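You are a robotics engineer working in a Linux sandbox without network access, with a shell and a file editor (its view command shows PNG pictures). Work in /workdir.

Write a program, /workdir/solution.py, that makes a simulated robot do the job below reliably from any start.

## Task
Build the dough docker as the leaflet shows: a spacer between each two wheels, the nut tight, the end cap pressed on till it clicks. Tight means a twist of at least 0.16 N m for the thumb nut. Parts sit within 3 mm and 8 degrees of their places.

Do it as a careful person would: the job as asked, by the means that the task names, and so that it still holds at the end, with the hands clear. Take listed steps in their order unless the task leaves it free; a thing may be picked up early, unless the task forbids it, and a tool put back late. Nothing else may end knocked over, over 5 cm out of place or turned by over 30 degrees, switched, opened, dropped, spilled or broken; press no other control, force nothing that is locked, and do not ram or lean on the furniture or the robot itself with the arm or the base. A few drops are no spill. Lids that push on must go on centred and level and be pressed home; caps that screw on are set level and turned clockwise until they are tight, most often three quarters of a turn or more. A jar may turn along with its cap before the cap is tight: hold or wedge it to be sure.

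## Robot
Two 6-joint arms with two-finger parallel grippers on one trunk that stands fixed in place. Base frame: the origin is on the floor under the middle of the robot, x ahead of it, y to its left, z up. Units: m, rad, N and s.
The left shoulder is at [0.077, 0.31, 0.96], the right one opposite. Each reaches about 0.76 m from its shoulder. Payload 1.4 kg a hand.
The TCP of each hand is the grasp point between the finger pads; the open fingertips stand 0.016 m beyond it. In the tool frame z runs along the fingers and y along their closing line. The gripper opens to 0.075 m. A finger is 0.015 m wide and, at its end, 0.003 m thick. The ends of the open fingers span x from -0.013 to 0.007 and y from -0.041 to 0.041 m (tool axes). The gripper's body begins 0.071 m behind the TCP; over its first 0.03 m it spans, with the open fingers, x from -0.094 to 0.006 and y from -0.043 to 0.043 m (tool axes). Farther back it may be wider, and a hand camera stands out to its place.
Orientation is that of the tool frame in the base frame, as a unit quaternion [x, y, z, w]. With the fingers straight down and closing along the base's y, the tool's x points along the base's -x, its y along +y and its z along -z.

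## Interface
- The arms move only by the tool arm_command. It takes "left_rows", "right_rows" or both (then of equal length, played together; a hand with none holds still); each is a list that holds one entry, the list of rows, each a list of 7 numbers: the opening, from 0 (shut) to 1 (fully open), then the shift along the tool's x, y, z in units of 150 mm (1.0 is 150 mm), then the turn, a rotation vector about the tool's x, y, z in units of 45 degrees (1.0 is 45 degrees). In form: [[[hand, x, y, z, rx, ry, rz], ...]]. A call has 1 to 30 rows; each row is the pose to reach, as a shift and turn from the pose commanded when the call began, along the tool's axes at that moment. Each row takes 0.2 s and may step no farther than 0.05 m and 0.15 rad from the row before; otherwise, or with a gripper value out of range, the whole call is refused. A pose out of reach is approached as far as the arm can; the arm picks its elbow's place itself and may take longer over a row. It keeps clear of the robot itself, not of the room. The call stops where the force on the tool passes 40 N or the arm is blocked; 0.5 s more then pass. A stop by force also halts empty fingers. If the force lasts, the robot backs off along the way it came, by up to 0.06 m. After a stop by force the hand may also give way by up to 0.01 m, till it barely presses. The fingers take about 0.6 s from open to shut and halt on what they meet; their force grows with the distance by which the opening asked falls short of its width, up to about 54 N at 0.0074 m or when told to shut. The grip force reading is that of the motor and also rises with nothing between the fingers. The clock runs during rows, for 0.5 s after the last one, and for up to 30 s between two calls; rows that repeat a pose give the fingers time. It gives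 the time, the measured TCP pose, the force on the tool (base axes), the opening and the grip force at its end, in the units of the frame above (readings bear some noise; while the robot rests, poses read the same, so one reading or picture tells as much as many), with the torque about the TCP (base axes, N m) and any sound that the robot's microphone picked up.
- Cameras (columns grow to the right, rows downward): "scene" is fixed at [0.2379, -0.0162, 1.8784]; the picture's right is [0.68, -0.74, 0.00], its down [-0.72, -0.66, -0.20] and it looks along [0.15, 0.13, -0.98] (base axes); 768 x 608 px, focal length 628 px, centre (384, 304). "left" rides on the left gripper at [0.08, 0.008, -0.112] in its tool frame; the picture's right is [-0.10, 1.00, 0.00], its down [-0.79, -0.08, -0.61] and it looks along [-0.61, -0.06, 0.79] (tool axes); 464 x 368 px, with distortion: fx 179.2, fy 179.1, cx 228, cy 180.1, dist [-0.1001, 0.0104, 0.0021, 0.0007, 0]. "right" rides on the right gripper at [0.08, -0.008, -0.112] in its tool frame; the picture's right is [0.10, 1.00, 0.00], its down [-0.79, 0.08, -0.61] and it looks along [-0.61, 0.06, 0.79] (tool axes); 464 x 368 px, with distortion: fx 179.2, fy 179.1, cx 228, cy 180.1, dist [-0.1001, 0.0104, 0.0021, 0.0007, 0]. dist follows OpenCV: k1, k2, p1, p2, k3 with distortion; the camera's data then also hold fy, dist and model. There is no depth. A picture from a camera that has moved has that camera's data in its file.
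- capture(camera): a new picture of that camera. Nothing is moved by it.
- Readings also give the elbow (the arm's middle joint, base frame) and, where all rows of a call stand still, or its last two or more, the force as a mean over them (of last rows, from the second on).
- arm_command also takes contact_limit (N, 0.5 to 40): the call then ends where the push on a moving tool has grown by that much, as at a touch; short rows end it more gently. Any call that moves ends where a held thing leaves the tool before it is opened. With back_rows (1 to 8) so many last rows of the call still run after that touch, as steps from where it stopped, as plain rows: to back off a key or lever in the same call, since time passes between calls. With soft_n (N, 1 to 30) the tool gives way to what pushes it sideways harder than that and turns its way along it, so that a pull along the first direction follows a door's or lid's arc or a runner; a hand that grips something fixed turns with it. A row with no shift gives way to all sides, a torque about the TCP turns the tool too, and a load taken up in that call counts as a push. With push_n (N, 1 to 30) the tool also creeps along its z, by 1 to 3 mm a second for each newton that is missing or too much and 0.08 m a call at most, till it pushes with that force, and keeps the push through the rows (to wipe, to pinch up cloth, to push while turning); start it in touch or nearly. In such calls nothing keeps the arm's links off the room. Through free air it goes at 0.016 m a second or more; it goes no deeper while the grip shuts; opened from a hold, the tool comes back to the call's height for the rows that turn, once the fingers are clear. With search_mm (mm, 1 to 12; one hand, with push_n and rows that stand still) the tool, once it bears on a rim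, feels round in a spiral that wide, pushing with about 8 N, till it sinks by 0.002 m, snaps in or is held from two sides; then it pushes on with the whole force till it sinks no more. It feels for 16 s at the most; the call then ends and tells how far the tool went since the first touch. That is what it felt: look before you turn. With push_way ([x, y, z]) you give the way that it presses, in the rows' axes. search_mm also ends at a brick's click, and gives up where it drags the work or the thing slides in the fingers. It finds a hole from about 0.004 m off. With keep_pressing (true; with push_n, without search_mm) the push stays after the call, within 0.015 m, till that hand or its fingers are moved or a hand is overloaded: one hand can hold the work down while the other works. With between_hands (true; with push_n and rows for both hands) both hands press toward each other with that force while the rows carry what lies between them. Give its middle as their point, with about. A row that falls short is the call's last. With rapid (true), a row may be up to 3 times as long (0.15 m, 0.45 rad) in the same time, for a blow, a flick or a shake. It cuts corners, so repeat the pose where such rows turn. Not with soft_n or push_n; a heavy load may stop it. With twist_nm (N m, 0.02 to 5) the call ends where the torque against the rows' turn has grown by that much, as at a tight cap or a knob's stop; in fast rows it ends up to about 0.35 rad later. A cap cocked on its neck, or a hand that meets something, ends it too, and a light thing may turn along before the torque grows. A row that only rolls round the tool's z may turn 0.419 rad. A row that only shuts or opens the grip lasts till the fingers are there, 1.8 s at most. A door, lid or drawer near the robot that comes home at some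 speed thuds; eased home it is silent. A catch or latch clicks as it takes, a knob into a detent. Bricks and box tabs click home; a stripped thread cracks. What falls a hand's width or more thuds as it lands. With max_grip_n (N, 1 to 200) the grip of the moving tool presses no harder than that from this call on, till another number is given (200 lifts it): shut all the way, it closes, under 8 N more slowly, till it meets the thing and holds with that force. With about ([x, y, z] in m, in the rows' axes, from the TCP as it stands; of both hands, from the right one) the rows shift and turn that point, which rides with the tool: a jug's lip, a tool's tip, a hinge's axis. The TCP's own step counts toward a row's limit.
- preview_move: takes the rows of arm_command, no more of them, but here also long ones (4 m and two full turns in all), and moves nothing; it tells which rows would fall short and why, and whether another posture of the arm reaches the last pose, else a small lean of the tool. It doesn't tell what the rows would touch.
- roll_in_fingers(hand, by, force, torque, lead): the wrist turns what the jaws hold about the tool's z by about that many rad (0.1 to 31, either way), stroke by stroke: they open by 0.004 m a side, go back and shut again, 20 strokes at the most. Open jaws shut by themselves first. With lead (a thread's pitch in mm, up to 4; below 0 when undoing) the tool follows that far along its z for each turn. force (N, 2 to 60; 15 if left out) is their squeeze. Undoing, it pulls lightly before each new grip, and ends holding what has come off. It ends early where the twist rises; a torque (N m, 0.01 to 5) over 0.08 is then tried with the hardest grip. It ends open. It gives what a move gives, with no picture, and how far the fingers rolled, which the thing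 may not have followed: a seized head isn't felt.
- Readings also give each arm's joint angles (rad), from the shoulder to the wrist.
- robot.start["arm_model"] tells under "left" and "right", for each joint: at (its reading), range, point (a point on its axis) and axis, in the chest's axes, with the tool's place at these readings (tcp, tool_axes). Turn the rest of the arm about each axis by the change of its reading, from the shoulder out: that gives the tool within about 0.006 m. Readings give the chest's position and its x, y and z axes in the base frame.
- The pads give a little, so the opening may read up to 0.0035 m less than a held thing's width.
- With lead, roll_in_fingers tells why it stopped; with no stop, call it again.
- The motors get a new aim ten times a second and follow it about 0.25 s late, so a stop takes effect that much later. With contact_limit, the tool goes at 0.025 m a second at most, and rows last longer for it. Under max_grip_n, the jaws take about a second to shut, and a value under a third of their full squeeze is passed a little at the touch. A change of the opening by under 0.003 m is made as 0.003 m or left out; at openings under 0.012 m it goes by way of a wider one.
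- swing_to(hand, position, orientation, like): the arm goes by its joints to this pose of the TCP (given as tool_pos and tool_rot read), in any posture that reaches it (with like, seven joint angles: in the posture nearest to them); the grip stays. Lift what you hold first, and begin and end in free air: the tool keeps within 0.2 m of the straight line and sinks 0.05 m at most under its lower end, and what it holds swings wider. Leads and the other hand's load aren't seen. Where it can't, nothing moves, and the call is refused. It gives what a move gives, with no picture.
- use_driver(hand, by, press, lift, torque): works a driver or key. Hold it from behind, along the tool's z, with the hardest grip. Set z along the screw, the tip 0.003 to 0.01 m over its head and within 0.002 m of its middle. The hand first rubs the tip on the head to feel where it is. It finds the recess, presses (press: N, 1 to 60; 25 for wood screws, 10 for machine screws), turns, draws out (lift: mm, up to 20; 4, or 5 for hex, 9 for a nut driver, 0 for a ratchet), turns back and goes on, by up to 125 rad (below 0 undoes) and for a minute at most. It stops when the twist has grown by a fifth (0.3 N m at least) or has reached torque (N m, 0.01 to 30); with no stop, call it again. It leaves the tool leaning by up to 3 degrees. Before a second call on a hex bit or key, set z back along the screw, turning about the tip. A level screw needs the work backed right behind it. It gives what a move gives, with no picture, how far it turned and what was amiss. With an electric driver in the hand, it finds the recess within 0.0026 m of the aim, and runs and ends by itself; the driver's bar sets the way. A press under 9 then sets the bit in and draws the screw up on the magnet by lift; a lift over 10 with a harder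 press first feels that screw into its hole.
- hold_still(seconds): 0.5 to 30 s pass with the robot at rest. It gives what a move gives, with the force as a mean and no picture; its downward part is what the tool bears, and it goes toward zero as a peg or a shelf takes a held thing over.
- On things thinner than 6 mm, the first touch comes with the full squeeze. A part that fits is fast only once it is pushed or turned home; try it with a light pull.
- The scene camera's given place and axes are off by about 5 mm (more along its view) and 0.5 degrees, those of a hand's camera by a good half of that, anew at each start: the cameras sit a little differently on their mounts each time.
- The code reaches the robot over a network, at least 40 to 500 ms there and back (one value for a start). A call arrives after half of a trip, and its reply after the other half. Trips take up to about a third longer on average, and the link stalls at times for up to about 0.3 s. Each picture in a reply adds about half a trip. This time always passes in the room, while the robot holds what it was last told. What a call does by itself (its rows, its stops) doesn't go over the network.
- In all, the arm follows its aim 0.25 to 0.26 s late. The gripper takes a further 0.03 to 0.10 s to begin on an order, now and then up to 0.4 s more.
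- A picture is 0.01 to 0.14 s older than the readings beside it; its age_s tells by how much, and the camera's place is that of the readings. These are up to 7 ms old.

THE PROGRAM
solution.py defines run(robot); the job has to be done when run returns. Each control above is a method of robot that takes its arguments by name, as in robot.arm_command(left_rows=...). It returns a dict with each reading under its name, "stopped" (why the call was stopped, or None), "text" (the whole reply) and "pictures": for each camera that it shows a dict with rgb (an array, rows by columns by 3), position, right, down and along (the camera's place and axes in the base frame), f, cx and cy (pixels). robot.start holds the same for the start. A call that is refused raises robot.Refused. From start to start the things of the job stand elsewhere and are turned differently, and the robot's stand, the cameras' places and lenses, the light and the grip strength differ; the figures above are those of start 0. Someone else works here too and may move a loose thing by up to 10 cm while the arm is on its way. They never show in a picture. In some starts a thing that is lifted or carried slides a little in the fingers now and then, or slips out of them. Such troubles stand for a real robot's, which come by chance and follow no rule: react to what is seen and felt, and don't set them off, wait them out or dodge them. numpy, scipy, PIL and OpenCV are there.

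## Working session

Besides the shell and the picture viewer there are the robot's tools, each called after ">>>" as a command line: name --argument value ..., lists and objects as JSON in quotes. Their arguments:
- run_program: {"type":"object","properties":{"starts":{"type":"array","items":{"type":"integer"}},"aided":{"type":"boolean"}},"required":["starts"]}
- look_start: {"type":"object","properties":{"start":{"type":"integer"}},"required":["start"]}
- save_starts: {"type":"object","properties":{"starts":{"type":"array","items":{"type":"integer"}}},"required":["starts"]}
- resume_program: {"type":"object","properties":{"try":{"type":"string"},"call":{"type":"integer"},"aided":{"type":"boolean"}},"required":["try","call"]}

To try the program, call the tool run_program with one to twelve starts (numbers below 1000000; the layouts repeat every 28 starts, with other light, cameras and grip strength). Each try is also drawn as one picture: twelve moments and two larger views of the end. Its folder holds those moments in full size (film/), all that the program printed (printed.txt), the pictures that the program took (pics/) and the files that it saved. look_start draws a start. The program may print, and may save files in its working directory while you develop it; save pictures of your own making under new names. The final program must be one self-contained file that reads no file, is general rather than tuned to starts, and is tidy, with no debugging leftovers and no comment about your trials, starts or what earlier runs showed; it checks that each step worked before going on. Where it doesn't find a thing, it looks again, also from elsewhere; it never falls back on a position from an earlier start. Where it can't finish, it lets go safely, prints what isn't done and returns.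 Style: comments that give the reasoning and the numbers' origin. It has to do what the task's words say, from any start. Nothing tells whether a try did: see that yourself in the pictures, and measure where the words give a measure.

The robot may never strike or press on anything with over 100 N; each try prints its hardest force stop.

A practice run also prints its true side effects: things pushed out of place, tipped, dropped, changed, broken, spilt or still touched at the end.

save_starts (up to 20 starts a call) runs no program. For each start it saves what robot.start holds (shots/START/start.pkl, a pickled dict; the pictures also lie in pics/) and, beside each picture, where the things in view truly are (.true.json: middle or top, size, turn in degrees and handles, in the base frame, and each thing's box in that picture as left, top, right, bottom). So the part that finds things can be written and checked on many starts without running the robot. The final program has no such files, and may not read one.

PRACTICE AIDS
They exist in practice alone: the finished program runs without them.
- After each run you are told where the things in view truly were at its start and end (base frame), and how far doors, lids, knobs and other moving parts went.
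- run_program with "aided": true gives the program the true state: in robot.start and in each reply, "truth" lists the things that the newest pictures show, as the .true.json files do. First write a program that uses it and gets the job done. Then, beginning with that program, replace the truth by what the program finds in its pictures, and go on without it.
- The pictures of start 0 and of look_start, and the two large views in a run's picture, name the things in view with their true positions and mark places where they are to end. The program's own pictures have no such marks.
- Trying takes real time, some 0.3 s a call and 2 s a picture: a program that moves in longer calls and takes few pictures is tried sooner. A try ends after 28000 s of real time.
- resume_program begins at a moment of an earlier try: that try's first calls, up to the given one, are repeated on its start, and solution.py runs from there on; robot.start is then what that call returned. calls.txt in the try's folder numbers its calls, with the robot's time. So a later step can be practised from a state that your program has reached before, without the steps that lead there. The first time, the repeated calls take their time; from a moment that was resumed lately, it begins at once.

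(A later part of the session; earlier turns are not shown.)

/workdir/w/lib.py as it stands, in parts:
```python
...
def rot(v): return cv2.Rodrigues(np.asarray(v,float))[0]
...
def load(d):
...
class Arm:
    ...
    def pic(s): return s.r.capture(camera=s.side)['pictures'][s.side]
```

View /workdir/w/v.jpg

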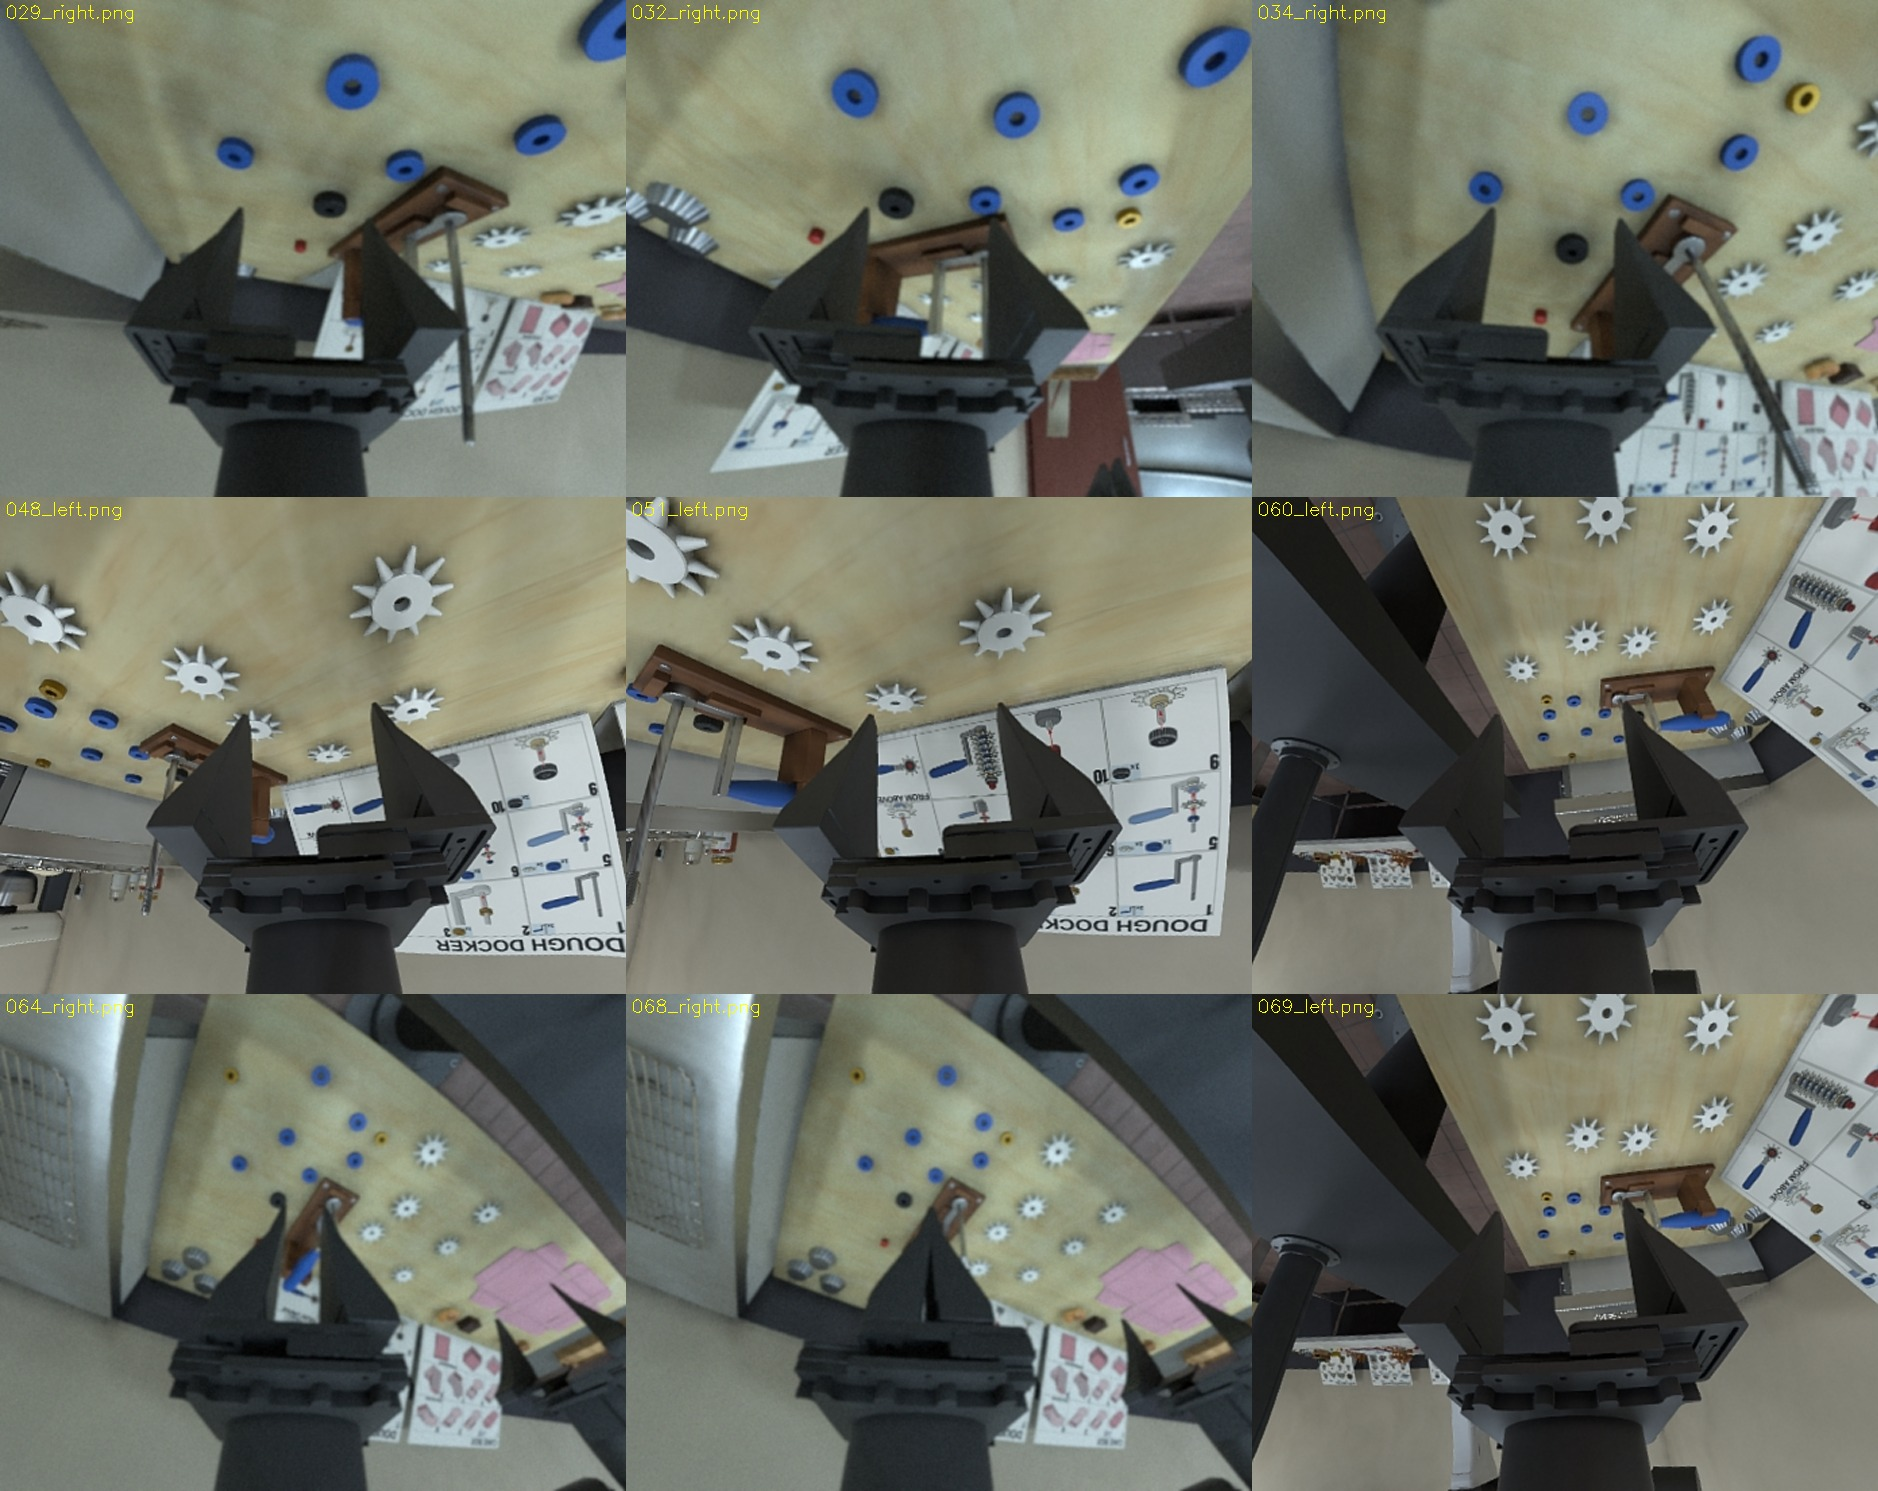

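```bash
cd /workdir/w; cat > t2.py <<'E'
from lib import *
for s in (0,1,5,9):
    d=pickle.load(open(f'../shots/{s}/start.pkl','rb'))
    for side in('left','right'):
        p=d['pictures'][side]; R=Ro.from_quat(d[side+'_tool_rot']).as_matrix()
        C=np.c_[p['right'],p['down'],p['along']]
        print(s,side,R.T@(p['position']-d[side+'_tool_pos']),(R.T@C).T.ravel(),p['cx'],p['cy'],p['dist'])
ims=[]
L=load('../runs/004_start1')
P=[p for n,k,r in L for c,p in r['pictures'].items()]
S=[pickle.load(open(f'../shots/{s}/start.pkl','rb'))['pictures']['scene'] for s in (6,12)]
for p in [P[6],P[14],P[22],S[0],S[1]]:
    f=np.log(cv2.GaussianBlur(p['rgb'].astype('f4'),(0,0),0.7)+8)
    u=f[...,2]-f[...,1]; v=f[...,0]-f[...,1]
    row=[p['rgb'][...,::-1]]+[cv2.applyColorMap(np.clip(128+x*k,0,255).astype('u1'),cv2.COLORMAP_TURBO) for x,k in((u,150),(v,300))]
    ims.append(np.hstack([cv2.resize(r,(464,368)) for r in row]))
cv2.imwrite('v.jpg',np.vstack(ims))
E
python3 t2.py
```

```text
0 left [ 0.0804  0.0087 -0.1117] [-0.0995  0.995   0.0001 -0.788  -0.0787 -0.6107 -0.6076 -0.0608  0.7919] 228.0 180.1 [-0.1001  0.0104  0.0021  0.0007  0.    ]
0 right [ 0.0791 -0.0079 -0.1116] [ 0.0972  0.9952 -0.0003 -0.7884  0.0768 -0.6104 -0.6074  0.0596  0.7921] 228.0 180.1 [-0.1001  0.0104  0.0021  0.0007  0.    ]
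1 left [ 0.0802  0.0086 -0.1114] [-0.0997  0.995  -0.0009 -0.7875 -0.0795 -0.6112 -0.6082 -0.0602  0.7914] 228.0 180.1 [-0.1001  0.0104  0.0021  0.0007  0.    ]
1 right [ 0.0796 -0.008  -0.1116] [ 0.0969  0.9952  0.0004 -0.7873  0.0769 -0.6117 -0.6088  0.059   0.7911] 228.0 180.1 [-0.1001  0.0104  0.0021  0.0007  0.    ]
5 left [ 0.0801  0.0084 -0.1116] [-0.0988  0.9951  0.0006 -0.7881 -0.078  -0.6105 -0.6075 -0.0608  0.792 ] 228.0 180.1 [-0.1001  0.0104  0.0021  0.0007  0.    ]
5 right [ 0.0792 -0.0079 -0.1118] [ 0.0961  0.9954 -0.0017 -0.788   0.0751 -0.6111 -0.6082  0.06    0.7915] 228.0 180.1 [-0.1001  0.0104  0.0021  0.0007  0.    ]
9 left [ 0.0798  0.0074 -0.1116] [-0.0959  0.9954  0.0004 -0.7888 -0.0758 -0.6099 -0.6072 -0.0588  0.7924] 228.0 180.1 [-0.1001  0.0104  0.0021  0.0007  0.    ]
9 right [ 0.0807 -0.0083 -0.1117] [ 0.0984  0.9951 -0.0011 -0.7883  0.0773 -0.6105 -0.6074  0.0611  0.792 ] 228.0 180.1 [-0.1001  0.0104  0.0021  0.0007  0.    ]
```

View /workdir/w/v.jpg

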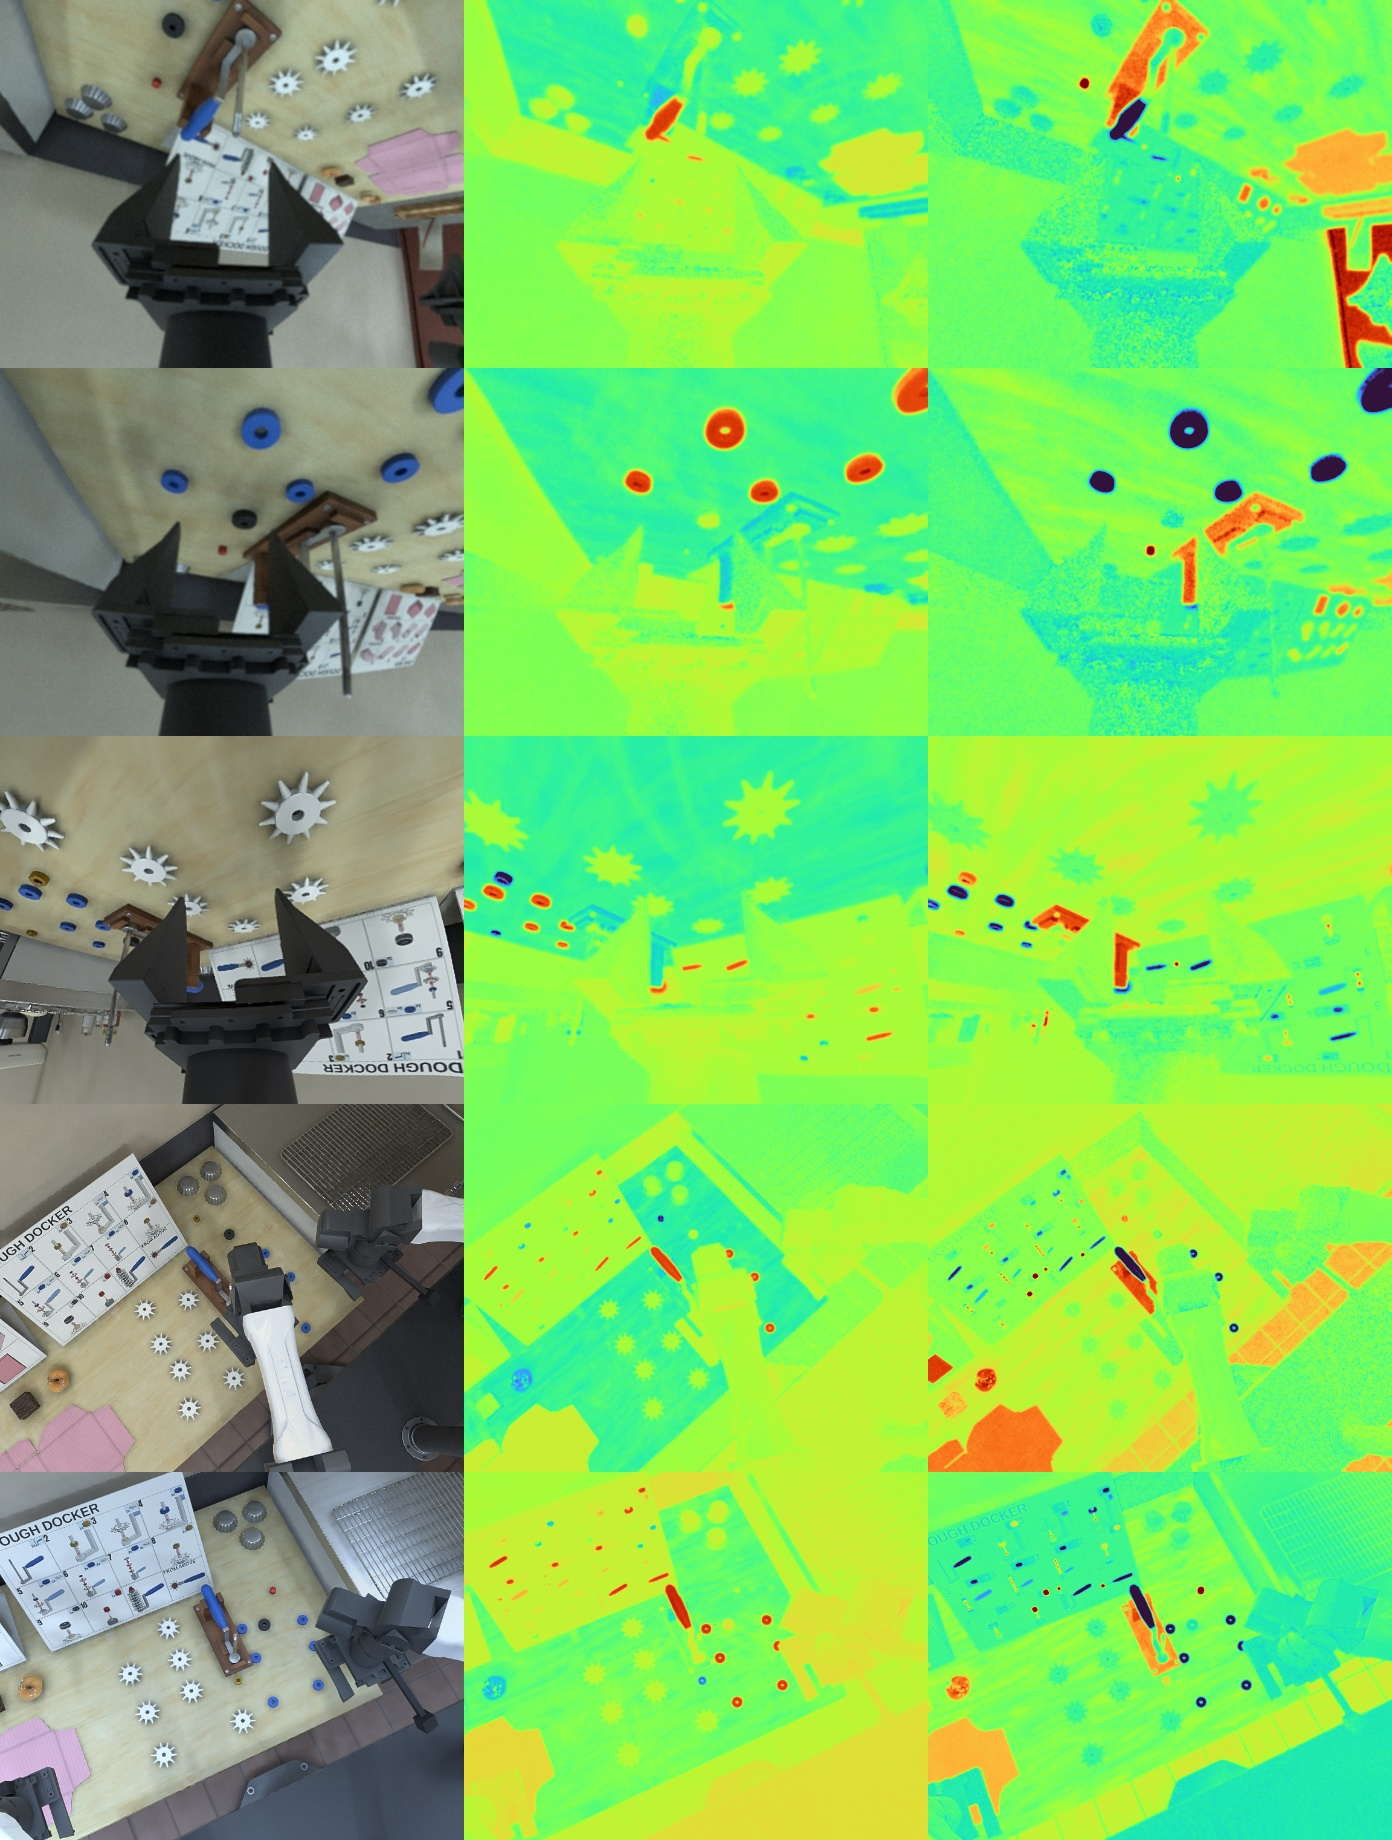

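```bash
cd /workdir/w; cat > vis.py <<'E'
from lib import *
TABLE=0.740
UP=np.array([0,0,1.])
SIZE={'bush':(0.0095,0.008),'spacer':(0.0125,0.008),'wheel':(0.0168,0.009),'nut':(0.015,0.012),'cap':(0.007,0.012)}
BORE=0.0046
PIN_REACH=0.029
def ramp(x,a,b): return np.clip((x-a)/(b-a),0,1)
def ring(r,n=24):
    a=np.arange(n)*2*np.pi/n
    return np.c_[r*np.cos(a),r*np.sin(a),np.zeros(n)]
class View:
    def __init__(s,pic):
        s.rgb=pic['rgb']; s.h,s.w=s.rgb.shape[:2]
        s.K=np.array([[pic['f'],0,pic['cx']],[0,pic.get('fy',pic['f']),pic['cy']],[0,0,1.]])
        s.dist=np.array(pic.get('dist',np.zeros(5)),float)
        s.C=np.array(pic['position'],float); s.R=Ro.from_matrix(np.c_[pic['right'],pic['down'],pic['along']]).as_matrix()
        s.C0,s.R0=s.C,s.R
        f=np.log(cv2.GaussianBlur(s.rgb.astype('f4'),(0,0),0.6)+8)
        u=f[...,2]-f[...,1]; v=f[...,0]-f[...,1]; l=f[...,1]
        wood=(u<-0.12)&(u>-0.7)&(v>-0.12)&(v<0.25)&(l>np.percentile(l,40))
        yy,xx=np.mgrid[0:s.h:4,0:s.w:4]
        P=s.hit(np.c_[xx.ravel(),yy.ravel()],TABLE)
        near=(np.hypot(P[:,0]-0.48,P[:,1]-0.1)<0.38).reshape(xx.shape)&wood[::4,::4]
        us,vs=u[::4,::4][near],v[::4,::4][near]
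        if len(us)<20: u0,v0=-0.35,0.08
        else:
            u0=np.percentile(us,30)
            for _ in range(4):
                m=abs(us-u0)<0.09; u0,v0=np.median(us[m]),np.median(vs[m])
        s.u0,s.v0=u0,v0
        du,dv=u-u0,v-v0
        wood=((abs(du)<0.13)&(abs(dv)<0.09)).astype('f4')
        l0=np.median(l[wood>0]) if wood.any() else l.mean()
        wood*=l>l0-0.8
        sm=lambda a:cv2.blur(cv2.blur(a,(31,31)),(31,31))
        dl=l-(sm(l*wood)+0.02*l0)/(sm(wood)+0.02)
        s.du,s.dv,s.dl,s.wood=du,dv,dl,wood
        grey=ramp(abs(dv+0.08),0.3,0.2)
        s.alpha={'spacer':ramp(du,0.05,1.05)*ramp(dv,-0.1,-0.25),
                 'bush':ramp(-du,0.05,0.7)*ramp(dv+0.35*du,0.3,0.2),
                 'cap':ramp(dv,0.15,1.0),
                 'wheel':ramp(du,0.04,0.3)*ramp(du,0.7,0.55)*ramp(dl,-1.0,-0.6)*grey,
                 'nut':ramp(-dl,0.25,1.2)*grey*ramp(du,-0.1,0.05),
                 'jig':ramp(dv,0.06,0.26)*ramp(dv,0.8,0.65)*ramp(dl,0.1,-0.1)}
    def px(s,P,C=None,R=None):
        X=(np.asarray(P)-(s.C if C is None else C))@(s.R if R is None else R)
        z=np.maximum(X[...,2],1e-3); x=X[...,0]/z; y=X[...,1]/z
        k1,k2,p1,p2,k3=s.dist; r=np.minimum(x*x+y*y,6); g=1+r*(k1+r*(k2+r*k3))
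        return np.stack([s.K[0,0]*(x*g+2*p1*x*y+p2*(r+2*x*x))+s.K[0,2],s.K[1,1]*(y*g+p1*(r+2*y*y)+2*p2*x*y)+s.K[1,2]],-1)
    def ray(s,uv):
        uv=np.asarray(uv,float)
        n=cv2.undistortPointsIter(uv.reshape(-1,1,2),s.K,s.dist,None,None,(cv2.TERM_CRITERIA_COUNT,20,0)).reshape(-1,2)
        d=np.c_[n,np.ones(len(n))]@s.R.T
        return (d/np.linalg.norm(d,axis=1)[:,None]).reshape(uv.shape[:-1]+(3,))
    def hit(s,uv,z):
        d=s.ray(uv); return s.C+d*((z-s.C[2])/np.minimum(d[...,2],-1e-3))[...,None]
    def top(s,c,half,res,z,img=None):
        g=np.arange(-half,half,res); Y,X=np.meshgrid(c[1]-g,c[0]-g)
        uv=s.px(np.stack([X,Y,np.full_like(X,z)],-1)).astype('f4')
        return cv2.remap(s.rgb if img is None else img,uv[...,0],uv[...,1],cv2.INTER_CUBIC)
def solids(kind,yaw=0.):
    r,h=SIZE[kind]; e=np.array([0,0,h/2])
    out=[np.r_[ring(r)+e,ring(r)-e]]
    if kind=='wheel':
        c=ring(1,8)[:,[2,0,1]]
        pin=np.r_[c*0.0033+[r-0.001,0,0],c*0.001+[PIN_REACH,0,0]]
        out+=[pin@rot([0,0,yaw+i*np.pi/5]).T for i in range(10)]
    return out
def draw(polys,x0,y0,w,h,S=4):
    m=np.zeros((h*S,w*S),'u1')
    for p in polys:
        q=np.round(((p-[x0,y0]+0.5)*S-0.5)*16).astype('i4')
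        cv2.fillConvexPoly(m,cv2.convexHull(q),255,cv2.LINE_8,4)
    return cv2.resize(m,(w,h),interpolation=cv2.INTER_AREA).astype('f4')/255
def match(v,kind,X,yaw=0.,Rp=np.eye(3),hide=None):
    """returns pixel of middle, score"""
    r,h=SIZE[kind]
    polys=[v.px(X+p@Rp.T) for p in solids(kind,yaw)]
    hole=v.px(X+(ring(BORE*1.25)+[0,0,h/2])@Rp.T)
    allp=np.vstack(polys); shift=np.zeros(2)
    for it in range(6):
        x0,y0=np.maximum(np.floor(allp.min(0)+shift-5),0).astype(int); x1,y1=np.minimum(np.ceil(allp.max(0)+shift+6),[v.w,v.h]).astype(int)
        if x1-x0<6 or y1-y0<6: return None,0
        w,hh=x1-x0,y1-y0
        m0=draw([p+shift for p in polys],x0,y0,w,hh)
        m=cv2.GaussianBlur(m0,(0,0),1.1)
        a=v.alpha[kind][y0:y1,x0:x1]
        W=1-np.minimum(1,2*cv2.GaussianBlur(draw([hole+shift],x0,y0,w,hh),(0,0),0.8)) if kind!='cap' else np.ones_like(m)
        W=W*(cv2.GaussianBlur(m0,(0,0),2.0)>0.02)
        if hide is not None: W=W*(1-hide[y0:y1,x0:x1])
        gy,gx=np.gradient(m)
        A=np.stack([m,-gx,-gy,np.hypot(gx,gy),cv2.Laplacian(m,-1)],-1).reshape(-1,5); b=a.ravel(); ww=W.ravel()
        for _ in range(2):
            c=np.linalg.solve((A*ww[:,None]).T@A+1e-3*np.eye(5),(A*ww[:,None]).T@b)
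            res=b-A@c; ww=W.ravel()/(1+(res/0.25)**2)
        if c[0]<0.2: return None,0
        d=np.clip(c[1:3]/c[0],-2,2); shift=shift+d
        if np.abs(d).max()<0.1: break
    ww=W.ravel(); mm=m.ravel()-np.average(m.ravel(),weights=ww); bb=b-np.average(b,weights=ww)
    score=(ww*mm*bb).sum()/np.sqrt((ww*mm*mm).sum()*(ww*bb*bb).sum()+1e-9)
    v.dbg=c
    return v.px(X)+shift,score
def wheel_yaw(v,X):
    a=np.arange(80)*2*np.pi/80
    P=X+np.concatenate([ring(r,80) for r in (0.021,0.023,0.025)])
    uv=v.px(P).astype('f4'); s=cv2.remap(v.alpha['wheel'],uv[None,:,0],uv[None,:,1],cv2.INTER_LINEAR)[0]
    z=(s*np.exp(10j*np.tile(a,3))).mean()
    return np.angle(z)/10,abs(z)
def detect(v,kinds=SIZE):
    out=[]
    for kind in kinds:
        r,h=SIZE[kind]; z=TABLE+h/2
        m=(v.alpha[kind]>0.55).astype('u1')
        cs,_=cv2.findContours(m,cv2.RETR_EXTERNAL,cv2.CHAIN_APPROX_NONE)
        for c in cs:
            if len(c)<6: continue
            x,y,w,hh=cv2.boundingRect(c)
            if x<2 or y<2 or x+w>v.w-2 or y+hh>v.h-2: continue
            mo=cv2.moments(c)
            if mo['m00']<4: continue
            X=v.hit([mo['m10']/mo['m00'],mo['m01']/mo['m00']],z)
            d=X-v.C; dist=np.linalg.norm(d)
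            if -d[2]/dist<0.25 or np.hypot(X[0]-0.45,X[1]-0.1)>0.7: continue
            area=cv2.contourArea(cv2.convexHull(v.px(X+solids(kind)[0]).astype('f4')))*(1.5 if kind=='wheel' else 1)
            if not 0.4<(mo['m00']+len(c)/2)/area<2.0: continue
            yaw=0
            for _ in range(2 if kind=='wheel' else 1):
                if kind=='wheel': yaw,amp=wheel_yaw(v,X)
                uv,sc=match(v,kind,X,yaw)
                if uv is None: break
                X=v.hit(uv,z)
            if uv is None or sc<0.75: continue
            p=v.px(X+ring(PIN_REACH+0.004 if kind=='wheel' else r*1.25+0.006,32)).astype('f4')
            wood=cv2.remap(v.wood,p[None,:,0],p[None,:,1],cv2.INTER_LINEAR).mean()
            if wood<0.3: continue
            out.append(dict(kind=kind,X=X,uv=uv,score=sc,yaw=yaw,wood=wood,amp=amp if kind=='wheel' else 0,c=v.dbg))
    return out
def annotate(v,D,S=2):
    im=cv2.resize(v.rgb[...,::-1],None,fx=S,fy=S,interpolation=cv2.INTER_CUBIC)
    for d in D:
        for p in solids(d['kind'],d['yaw']):
            cv2.polylines(im,[cv2.convexHull((((v.px(d['X']+p)+0.5)*S-0.5)*16).astype('i4'))],True,(255,0,255),1,cv2.LINE_AA,4)
        cv2.putText(im,'%s%.2f'%(d['kind'][0],d['score']),tuple((d['uv']*S+8).astype(int)),0,0.45,(0,0,0),1)
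    return im
def sheet(ims,n,name='/workdir/w/v.jpg'):
    ims=list(ims)
    h=max(i.shape[0] for i in ims); w=max(i.shape[1] for i in ims)
    ims=[cv2.copyMakeBorder(i,0,h-i.shape[0],0,w-i.shape[1],0) for i in ims]
    while len(ims)%n: ims.append(np.zeros_like(ims[0]))
    cv2.imwrite(name,np.vstack([np.hstack(ims[i:i+n]) for i in range(0,len(ims),n)]),[1,92])
NAMES={'brass bush':'bush','pin wheel':'wheel','blue spacer':'spacer','thumb nut':'nut'}
def truth(s):
    th={}
    for c in('scene','left','right'):
        for t in json.load(open(f'/workdir/shots/{s%28}/pics/000_{c}.true.json'))['things']: th[tuple(t['centre'])]=t
    return [(NAMES[t['name']],np.array(t['centre']),t['yaw']) for t in th.values()]
E
cat > t3.py <<'E'
from vis import *
import time
for s in range(28):
    d=pickle.load(open(f'../shots/{s}/start.pkl','rb'))
    t=time.time(); v=View(d['pictures']['scene']); D=detect(v); t=time.time()-t
    T=truth(s); ex=[];ok=[]
    for x in D:
        e=min([np.linalg.norm(p[:2]-x['X'][:2]) for k,p,_ in T if k==x['kind']] or [1])
        if e<0.03: ok.append(x)
        else: ex.append((x['kind'],np.round(x['X'][:2],3).tolist(),round(float(x['score']),2),round(float(x['wood']),2),round(float(x['amp']),2)))
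    print(s,'%.2fs'%t,'u0 %.2f v0 %.2f'%(v.u0,v.v0),len(ok),'minscore %.2f amp %.2f'%(min(x['score'] for x in ok),min(x['amp'] for x in ok if x['kind']=='wheel')),ex)
L=load('../runs/004_start1')
P=[p for n,k,r in L for c,p in r['pictures'].items()]
sheet([annotate(v,detect(v)) for v in map(View,[P[6],P[14],P[22],P[27]])],2)
E
python3 t3.py
```

```text
0 0.26s u0 -0.22 v0 0.04 14 minscore 0.91 amp 0.11 [('wheel', [0.883, -0.217], 0.76, 1.0, 0.01), ('wheel', [0.888, -0.136], 0.79, 1.0, 0.0), ('cap', [0.641, -0.137], 0.96, 1.0, 0.0)]
1 0.31s u0 -0.15 v0 -0.01 15 minscore 0.88 amp 0.13 [('wheel', [0.71, -0.288], 0.82, 0.94, 0.01), ('wheel', [0.785, -0.246], 0.81, 0.95, 0.0), ('cap', [0.586, -0.18], 0.96, 1.0, 0.0)]
2 0.24s u0 -0.21 v0 0.06 11 minscore 0.83 amp 0.13 [('wheel', [0.746, -0.116], 0.87, 1.0, 0.0), ('wheel', [0.82, -0.073], 0.82, 0.94, 0.0), ('wheel', [0.814, -0.154], 0.79, 0.95, 0.0), ('cap', [0.592, 0.001], 0.96, 1.0, 0.0)]
3 0.23s u0 -0.19 v0 0.00 11 minscore 0.83 amp 0.08 [('wheel', [0.751, 0.44], 0.88, 1.0, 0.01), ('wheel', [0.829, 0.46], 0.84, 1.0, 0.01), ('wheel', [0.776, 0.52], 0.82, 1.0, 0.01), ('cap', [0.594, 0.325], 0.97, 1.0, 0.0)]Traceback (most recent call last):
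  File "/workdir/w/t3.py", line 11, in <module>
    print(s,'%.2fs'%t,'u0 %.2f v0 %.2f'%(v.u0,v.v0),len(ok),'minscore %.2f amp %.2f'%(min(x['score'] for x in ok),min(x['amp'] for x in ok if x['kind']=='wheel')),ex)
                                                                                                                  ~~~^^^^^^^^^^^^^^^^^^^^^^^^^^^^^^^^^^^^^^^^^^^^
ValueError: min() iterable argument is empty
```

View /workdir/w/v.jpg

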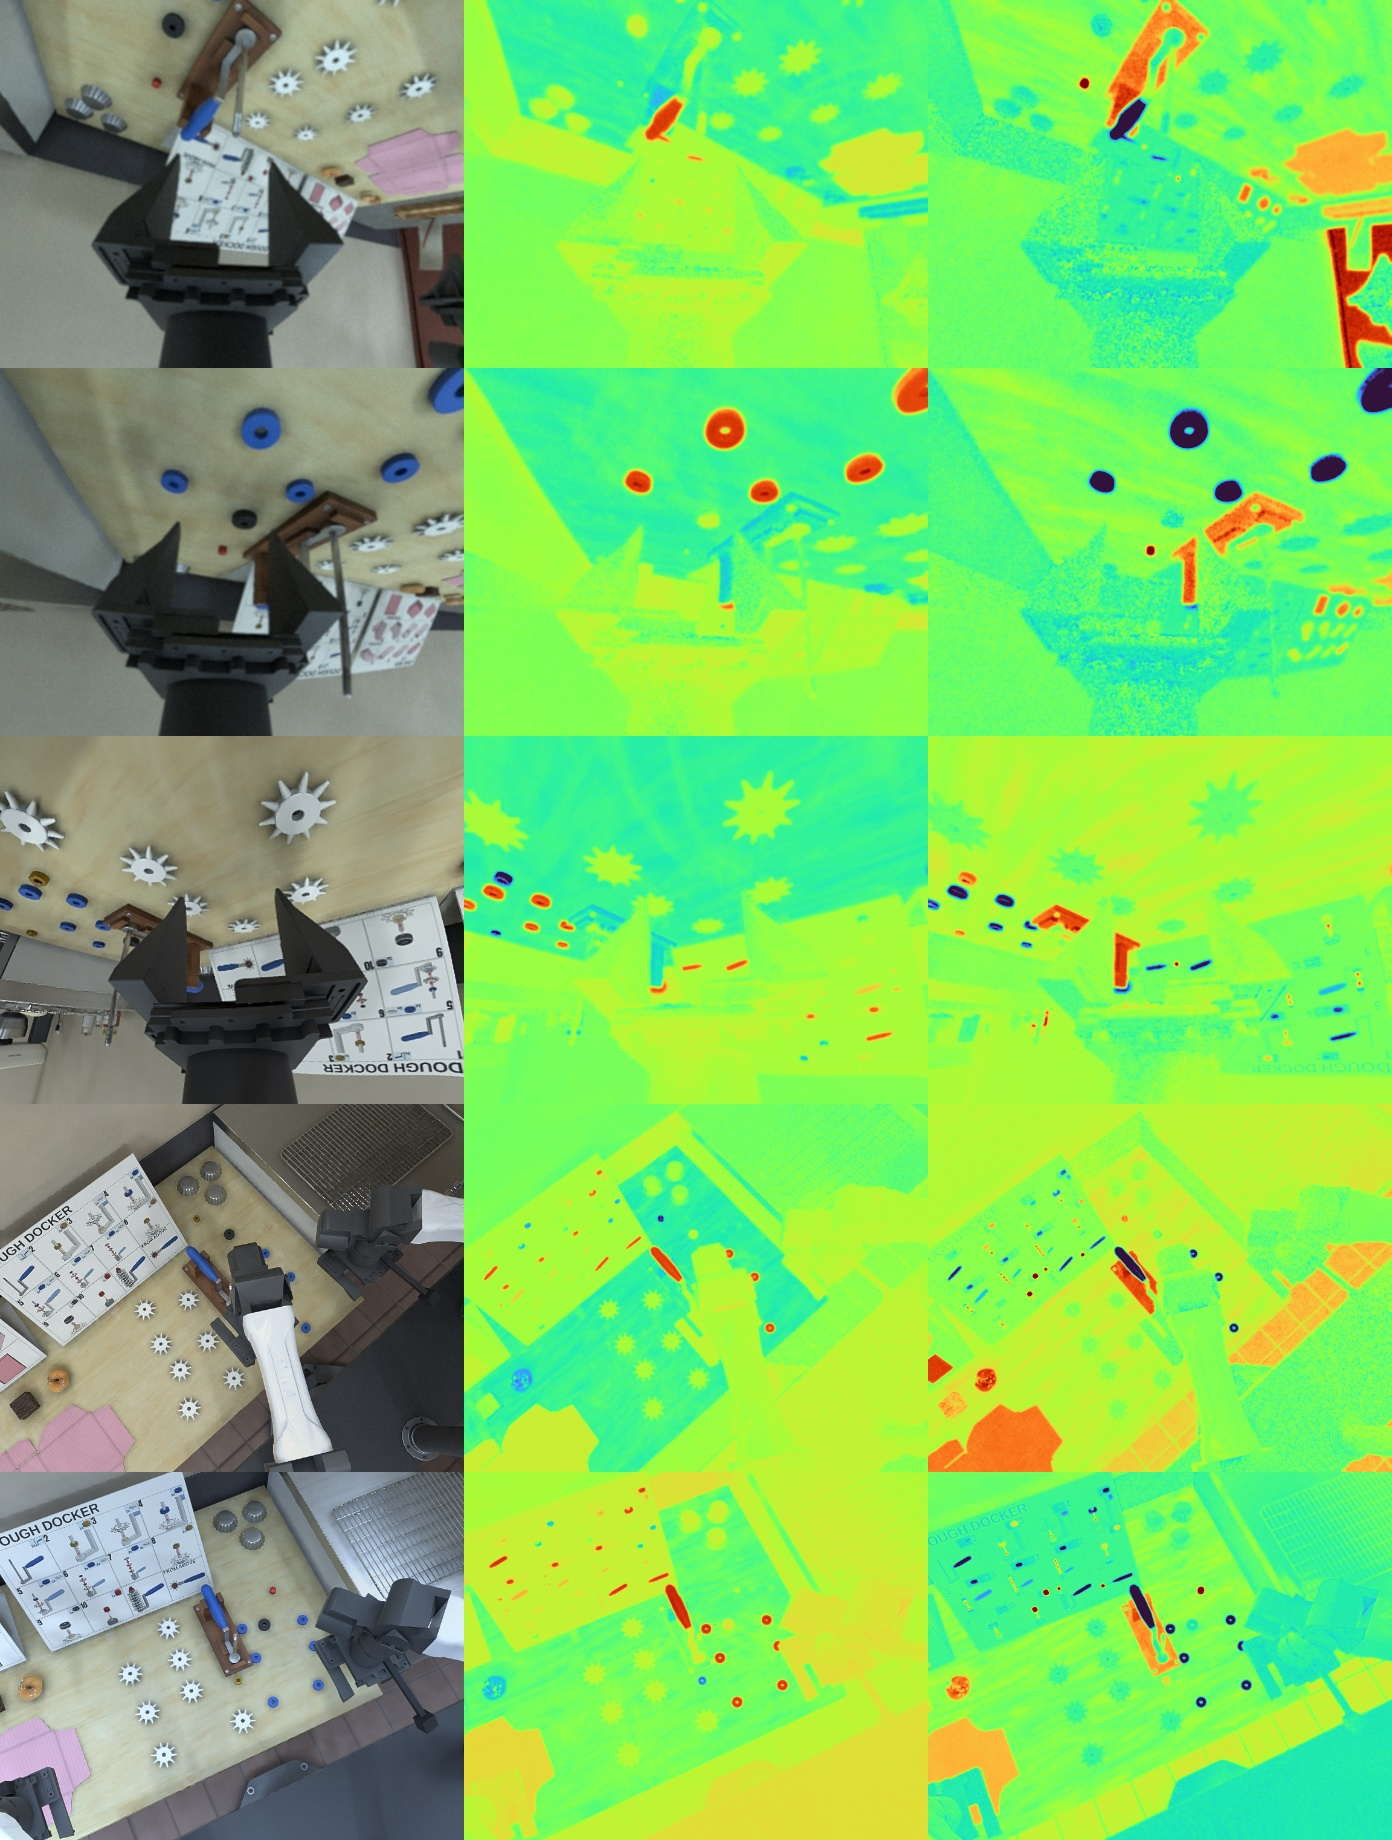

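```bash
cd /workdir/w; cat > t4.py <<'E'
from vis import *
import collections
S=collections.defaultdict(list)
for s in range(28):
    d=pickle.load(open(f'../shots/{s}/start.pkl','rb'))
    for c in ('scene','left','right'):
        rgb=d['pictures'][c]['rgb']
        f=np.log(cv2.GaussianBlur(rgb.astype('f4'),(0,0),0.6)+8)
        F=np.stack([f[...,2]-f[...,1],f[...,0]-f[...,1],f[...,1]],-1)
        tab=[]
        th=json.load(open(f'../shots/{s}/pics/000_{c}.true.json'))['things']
        for t in th:
            x0,y0,x1,y1=t['box']
            if min(x0,y0)<6 or x1>rgb.shape[1]-6 or y1>rgb.shape[0]-6: continue
            B=F[y0-4:y1+5,x0-4:x1+5]; b=np.median(np.r_[B[0],B[-1],B[:,0],B[:,-1]],0)
            if b[2]<4.3: continue
            tab.append(b)
            I=F[y0:y1+1,x0:x1+1].reshape(-1,3)-b
            k=NAMES[t['name']]
            key={'wheel':I[:,0]+0.3*I[:,2],'spacer':I[:,0],'bush':-I[:,0],'nut':-I[:,2]}[k]
            S[k,c!='scene'].append(np.median(I[key>=np.percentile(key,80)],0))
        if tab: S['table',c!='scene'].append(np.median(tab,0)); S['tablespread',c!='scene']+=list(tab-np.median(tab,0))
for k in sorted(S): print(k,len(S[k]),*np.percentile(S[k],[0,3,50,97,100],axis=0).T.round(2))
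E
python3 t4.py
```

```text
Traceback (most recent call last):
  File "/workdir/w/t4.py", line 13, in <module>
    x0,y0,x1,y1=t['box']
                ~^^^^^^^
KeyError: 'box'
```

```bash
cd /workdir/w; sed -i "s/            x0,y0,x1,y1=t\['box'\]/            if 'box' not in t: continue\n            x0,y0,x1,y1=t['box']/" t4.py; python3 t4.py
```

```text
('bush', False) 52 [-1.06 -0.93 -0.59 -0.44 -0.41] [0.03 0.07 0.16 0.23 0.24] [-0.9  -0.84 -0.48 -0.1  -0.04]
('bush', True) 76 [-0.73 -0.65 -0.47 -0.33 -0.3 ] [0.1  0.11 0.15 0.18 0.2 ] [-0.95 -0.77 -0.55 -0.25 -0.12]
('nut', False) 27 [0.09 0.09 0.2  0.26 0.26] [-0.09 -0.09 -0.07 -0.03 -0.03] [-1.45 -1.42 -1.08 -0.93 -0.92]
('nut', True) 32 [0.06 0.08 0.21 0.25 0.28] [-0.11 -0.1  -0.08 -0.03 -0.03] [-1.3  -1.26 -1.11 -0.79 -0.44]
('spacer', False) 160 [0.6  0.67 0.74 0.82 0.84] [-0.62 -0.6  -0.45 -0.35 -0.25] [-1.16 -1.02 -0.48 -0.41 -0.37]
('spacer', True) 289 [0.56 0.63 0.71 0.77 0.8 ] [-0.58 -0.51 -0.4  -0.3  -0.24] [-0.82 -0.79 -0.65 -0.47  0.02]
('table', False) 28 [-0.25 -0.23 -0.19 -0.14 -0.09] [-0.04 -0.04  0.02  0.06  0.06] [4.94 4.98 5.12 5.25 5.38]
('table', True) 56 [-0.27 -0.24 -0.19 -0.13 -0.13] [-0.06 -0.04  0.01  0.06  0.1 ] [5.   5.03 5.21 5.38 5.53]
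('tablespread', False) 426 [-0.05 -0.03  0.    0.03  0.19] [-0.04 -0.01  0.    0.02  0.03] [-0.86 -0.3   0.    0.14  0.18]
('tablespread', True) 731 [-0.04 -0.02  0.    0.03  0.07] [-0.02 -0.01  0.    0.02  0.13] [-0.77 -0.2   0.    0.11  0.2 ]
('wheel', False) 187 [0.   0.13 0.21 0.23 0.25] [-0.09 -0.08 -0.07 -0.01  0.03] [0.06 0.18 0.26 0.37 1.09]
('wheel', True) 334 [0.12 0.15 0.21 0.23 0.24] [-0.1  -0.08 -0.07 -0.02  0.01] [0.01 0.1  0.21 0.31 0.53]
```

```bash
cd /workdir/w; python3 - <<'E'
s=open('vis.py').read()
s=s.replace("wood=(u<-0.12)&(u>-0.7)&(v>-0.12)&(v<0.25)&(l>np.percentile(l,40))","wood=(u<-0.07)&(u>-0.4)&(v>-0.12)&(v<0.16)&(l>4.6)")
s=s.replace("u0,v0=-0.35,0.08","u0,v0=-0.19,0.02").replace("abs(us-u0)<0.09","abs(us-u0)<0.05")
s=s.replace("(abs(du)<0.13)&(abs(dv)<0.09)","(abs(du)<0.07)&(abs(dv)<0.06)")
a=s.index("        grey=ramp"); b=s.index("    def px(")
s=s[:a]+'''        grey=ramp(abs(dv+0.06),0.2,0.13)
        s.alpha={'spacer':ramp(du,0.05,0.65)*ramp(dv,-0.08,-0.16),
                 'bush':ramp(-du,0.04,0.42)*ramp(dv+0.35*du,0.16,0.08),
                 'cap':ramp(dv,0.1,0.75),
                 'wheel':ramp(du,0.025,0.18)*ramp(du,0.45,0.35)*ramp(dl,-0.9,-0.55)*grey,
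                 'nut':ramp(-dl,0.2,0.95)*grey*ramp(du,-0.1,0.03),
                 'jig':ramp(dv,0.04,0.2)*ramp(dv,0.6,0.5)*ramp(dl,0.1,-0.1)}
'''+s[b:]
s=s.replace("if wood<0.3: continue","if wood<0.3 or (kind=='wheel' and amp<0.035): continue")
open('vis.py','w').write(s)
E
python3 t3.py
```

```text
0 0.26s u0 -0.22 v0 0.04 16 minscore 0.94 amp 0.17 [('cap', [0.641, -0.137], 0.98, 1.0, 0.0)]
1 0.30s u0 -0.15 v0 -0.01 16 minscore 0.88 amp 0.20 [('cap', [0.586, -0.18], 0.98, 1.0, 0.0)]
2 0.18s u0 -0.22 v0 0.06 12 minscore 0.83 amp 0.14 [('cap', [0.592, 0.001], 0.98, 1.0, 0.0)]
3 0.14s u0 -0.19 v0 0.00 11 minscore 0.78 amp 0.11 [('cap', [0.594, 0.325], 0.99, 1.0, 0.0)]
4 0.13s u0 -0.16 v0 -0.03 12 minscore 0.91 amp 0.10 [('cap', [0.561, -0.019], 0.97, 0.95, 0.0)]
5 0.14s u0 -0.25 v0 0.05 16 minscore 0.91 amp 0.22 [('cap', [0.475, -0.162], 0.98, 1.0, 0.0)]
6 0.18s u0 -0.20 v0 0.04 12 minscore 0.90 amp 0.20 []
7 0.14s u0 -0.18 v0 -0.03 13 minscore 0.94 amp 0.23 [('cap', [0.507, -0.134], 0.99, 1.0, 0.0)]
8 0.13s u0 -0.19 v0 0.02 13 minscore 0.95 amp 0.21 [('cap', [0.528, -0.189], 0.97, 0.58, 0.0)]
9 0.11s u0 -0.20 v0 0.05 15 minscore 0.80 amp 0.19 [('cap', [0.642, -0.013], 0.98, 0.6, 0.0)]
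10 0.12s u0 -0.22 v0 0.02 16 minscore 0.75 amp 0.18 []
11 0.15s u0 -0.19 v0 -0.01 16 minscore 0.78 amp 0.19 [('cap', [0.654, -0.059], 0.97, 1.0, 0.0)]
12 0.16s u0 -0.10 v0 -0.04 14 minscore 0.88 amp 0.14 [('cap', [0.585, -0.1], 0.98, 1.0, 0.0)]
13 0.12s u0 -0.20 v0 0.01 11 minscore 0.94 amp 0.22 [('cap', [0.651, -0.065], 0.98, 1.0, 0.0)]
14 0.15s u0 -0.21 v0 0.01 15 minscore 0.95 amp 0.22 [('cap', [0.593, -0.075], 0.98, 1.0, 0.0)]
15 0.16s u0 -0.22 v0 0.02 16 minscore 0.94 amp 0.22 [('cap', [0.614, -0.159], 0.97, 0.98, 0.0)]
16 0.13s u0 -0.20 v0 0.06 16 minscore 0.92 amp 0.17 [('cap', [0.682, -0.025], 0.98, 1.0, 0.0)]
17 0.14s u0 -0.23 v0 0.05 16 minscore 0.94 amp 0.23 [('cap', [0.621, -0.112], 0.98, 1.0, 0.0)]
18 0.14s u0 -0.16 v0 0.02 16 minscore 0.95 amp 0.17 [('cap', [0.593, -0.264], 0.98, 1.0, 0.0)]
19 0.14s u0 -0.18 v0 0.01 9 minscore 0.94 amp 0.24 [('cap', [0.691, -0.167], 0.97, 1.0, 0.0)]
20 0.16s u0 -0.23 v0 0.07 14 minscore 0.93 amp 0.23 [('cap', [0.605, -0.195], 0.97, 1.0, 0.0)]
21 0.16s u0 -0.19 v0 0.03 14 minscore 0.81 amp 0.24 [('cap', [0.632, -0.107], 0.98, 0.54, 0.0)]
22 0.14s u0 -0.15 v0 0.02 15 minscore 0.83 amp 0.18 [('cap', [0.553, -0.168], 0.78, 0.73, 0.0)]
23 0.18s u0 -0.18 v0 0.05 16 minscore 0.94 amp 0.19 [('cap', [0.532, -0.093], 0.97, 1.0, 0.0)]
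24 0.10s u0 -0.15 v0 0.00 14 minscore 0.88 amp 0.11 []
25 0.12s u0 -0.17 v0 0.03 15 minscore 0.86 amp 0.12 []
26 0.16s u0 -0.19 v0 0.03 16 minscore 0.89 amp 0.22 [('cap', [0.591, -0.048], 0.97, 0.92, 0.0)]
27 0.11s u0 -0.19 v0 0.01 14 minscore 0.90 amp 0.17 [('cap', [0.586, -0.195], 0.98, 0.59, 0.0)]
```

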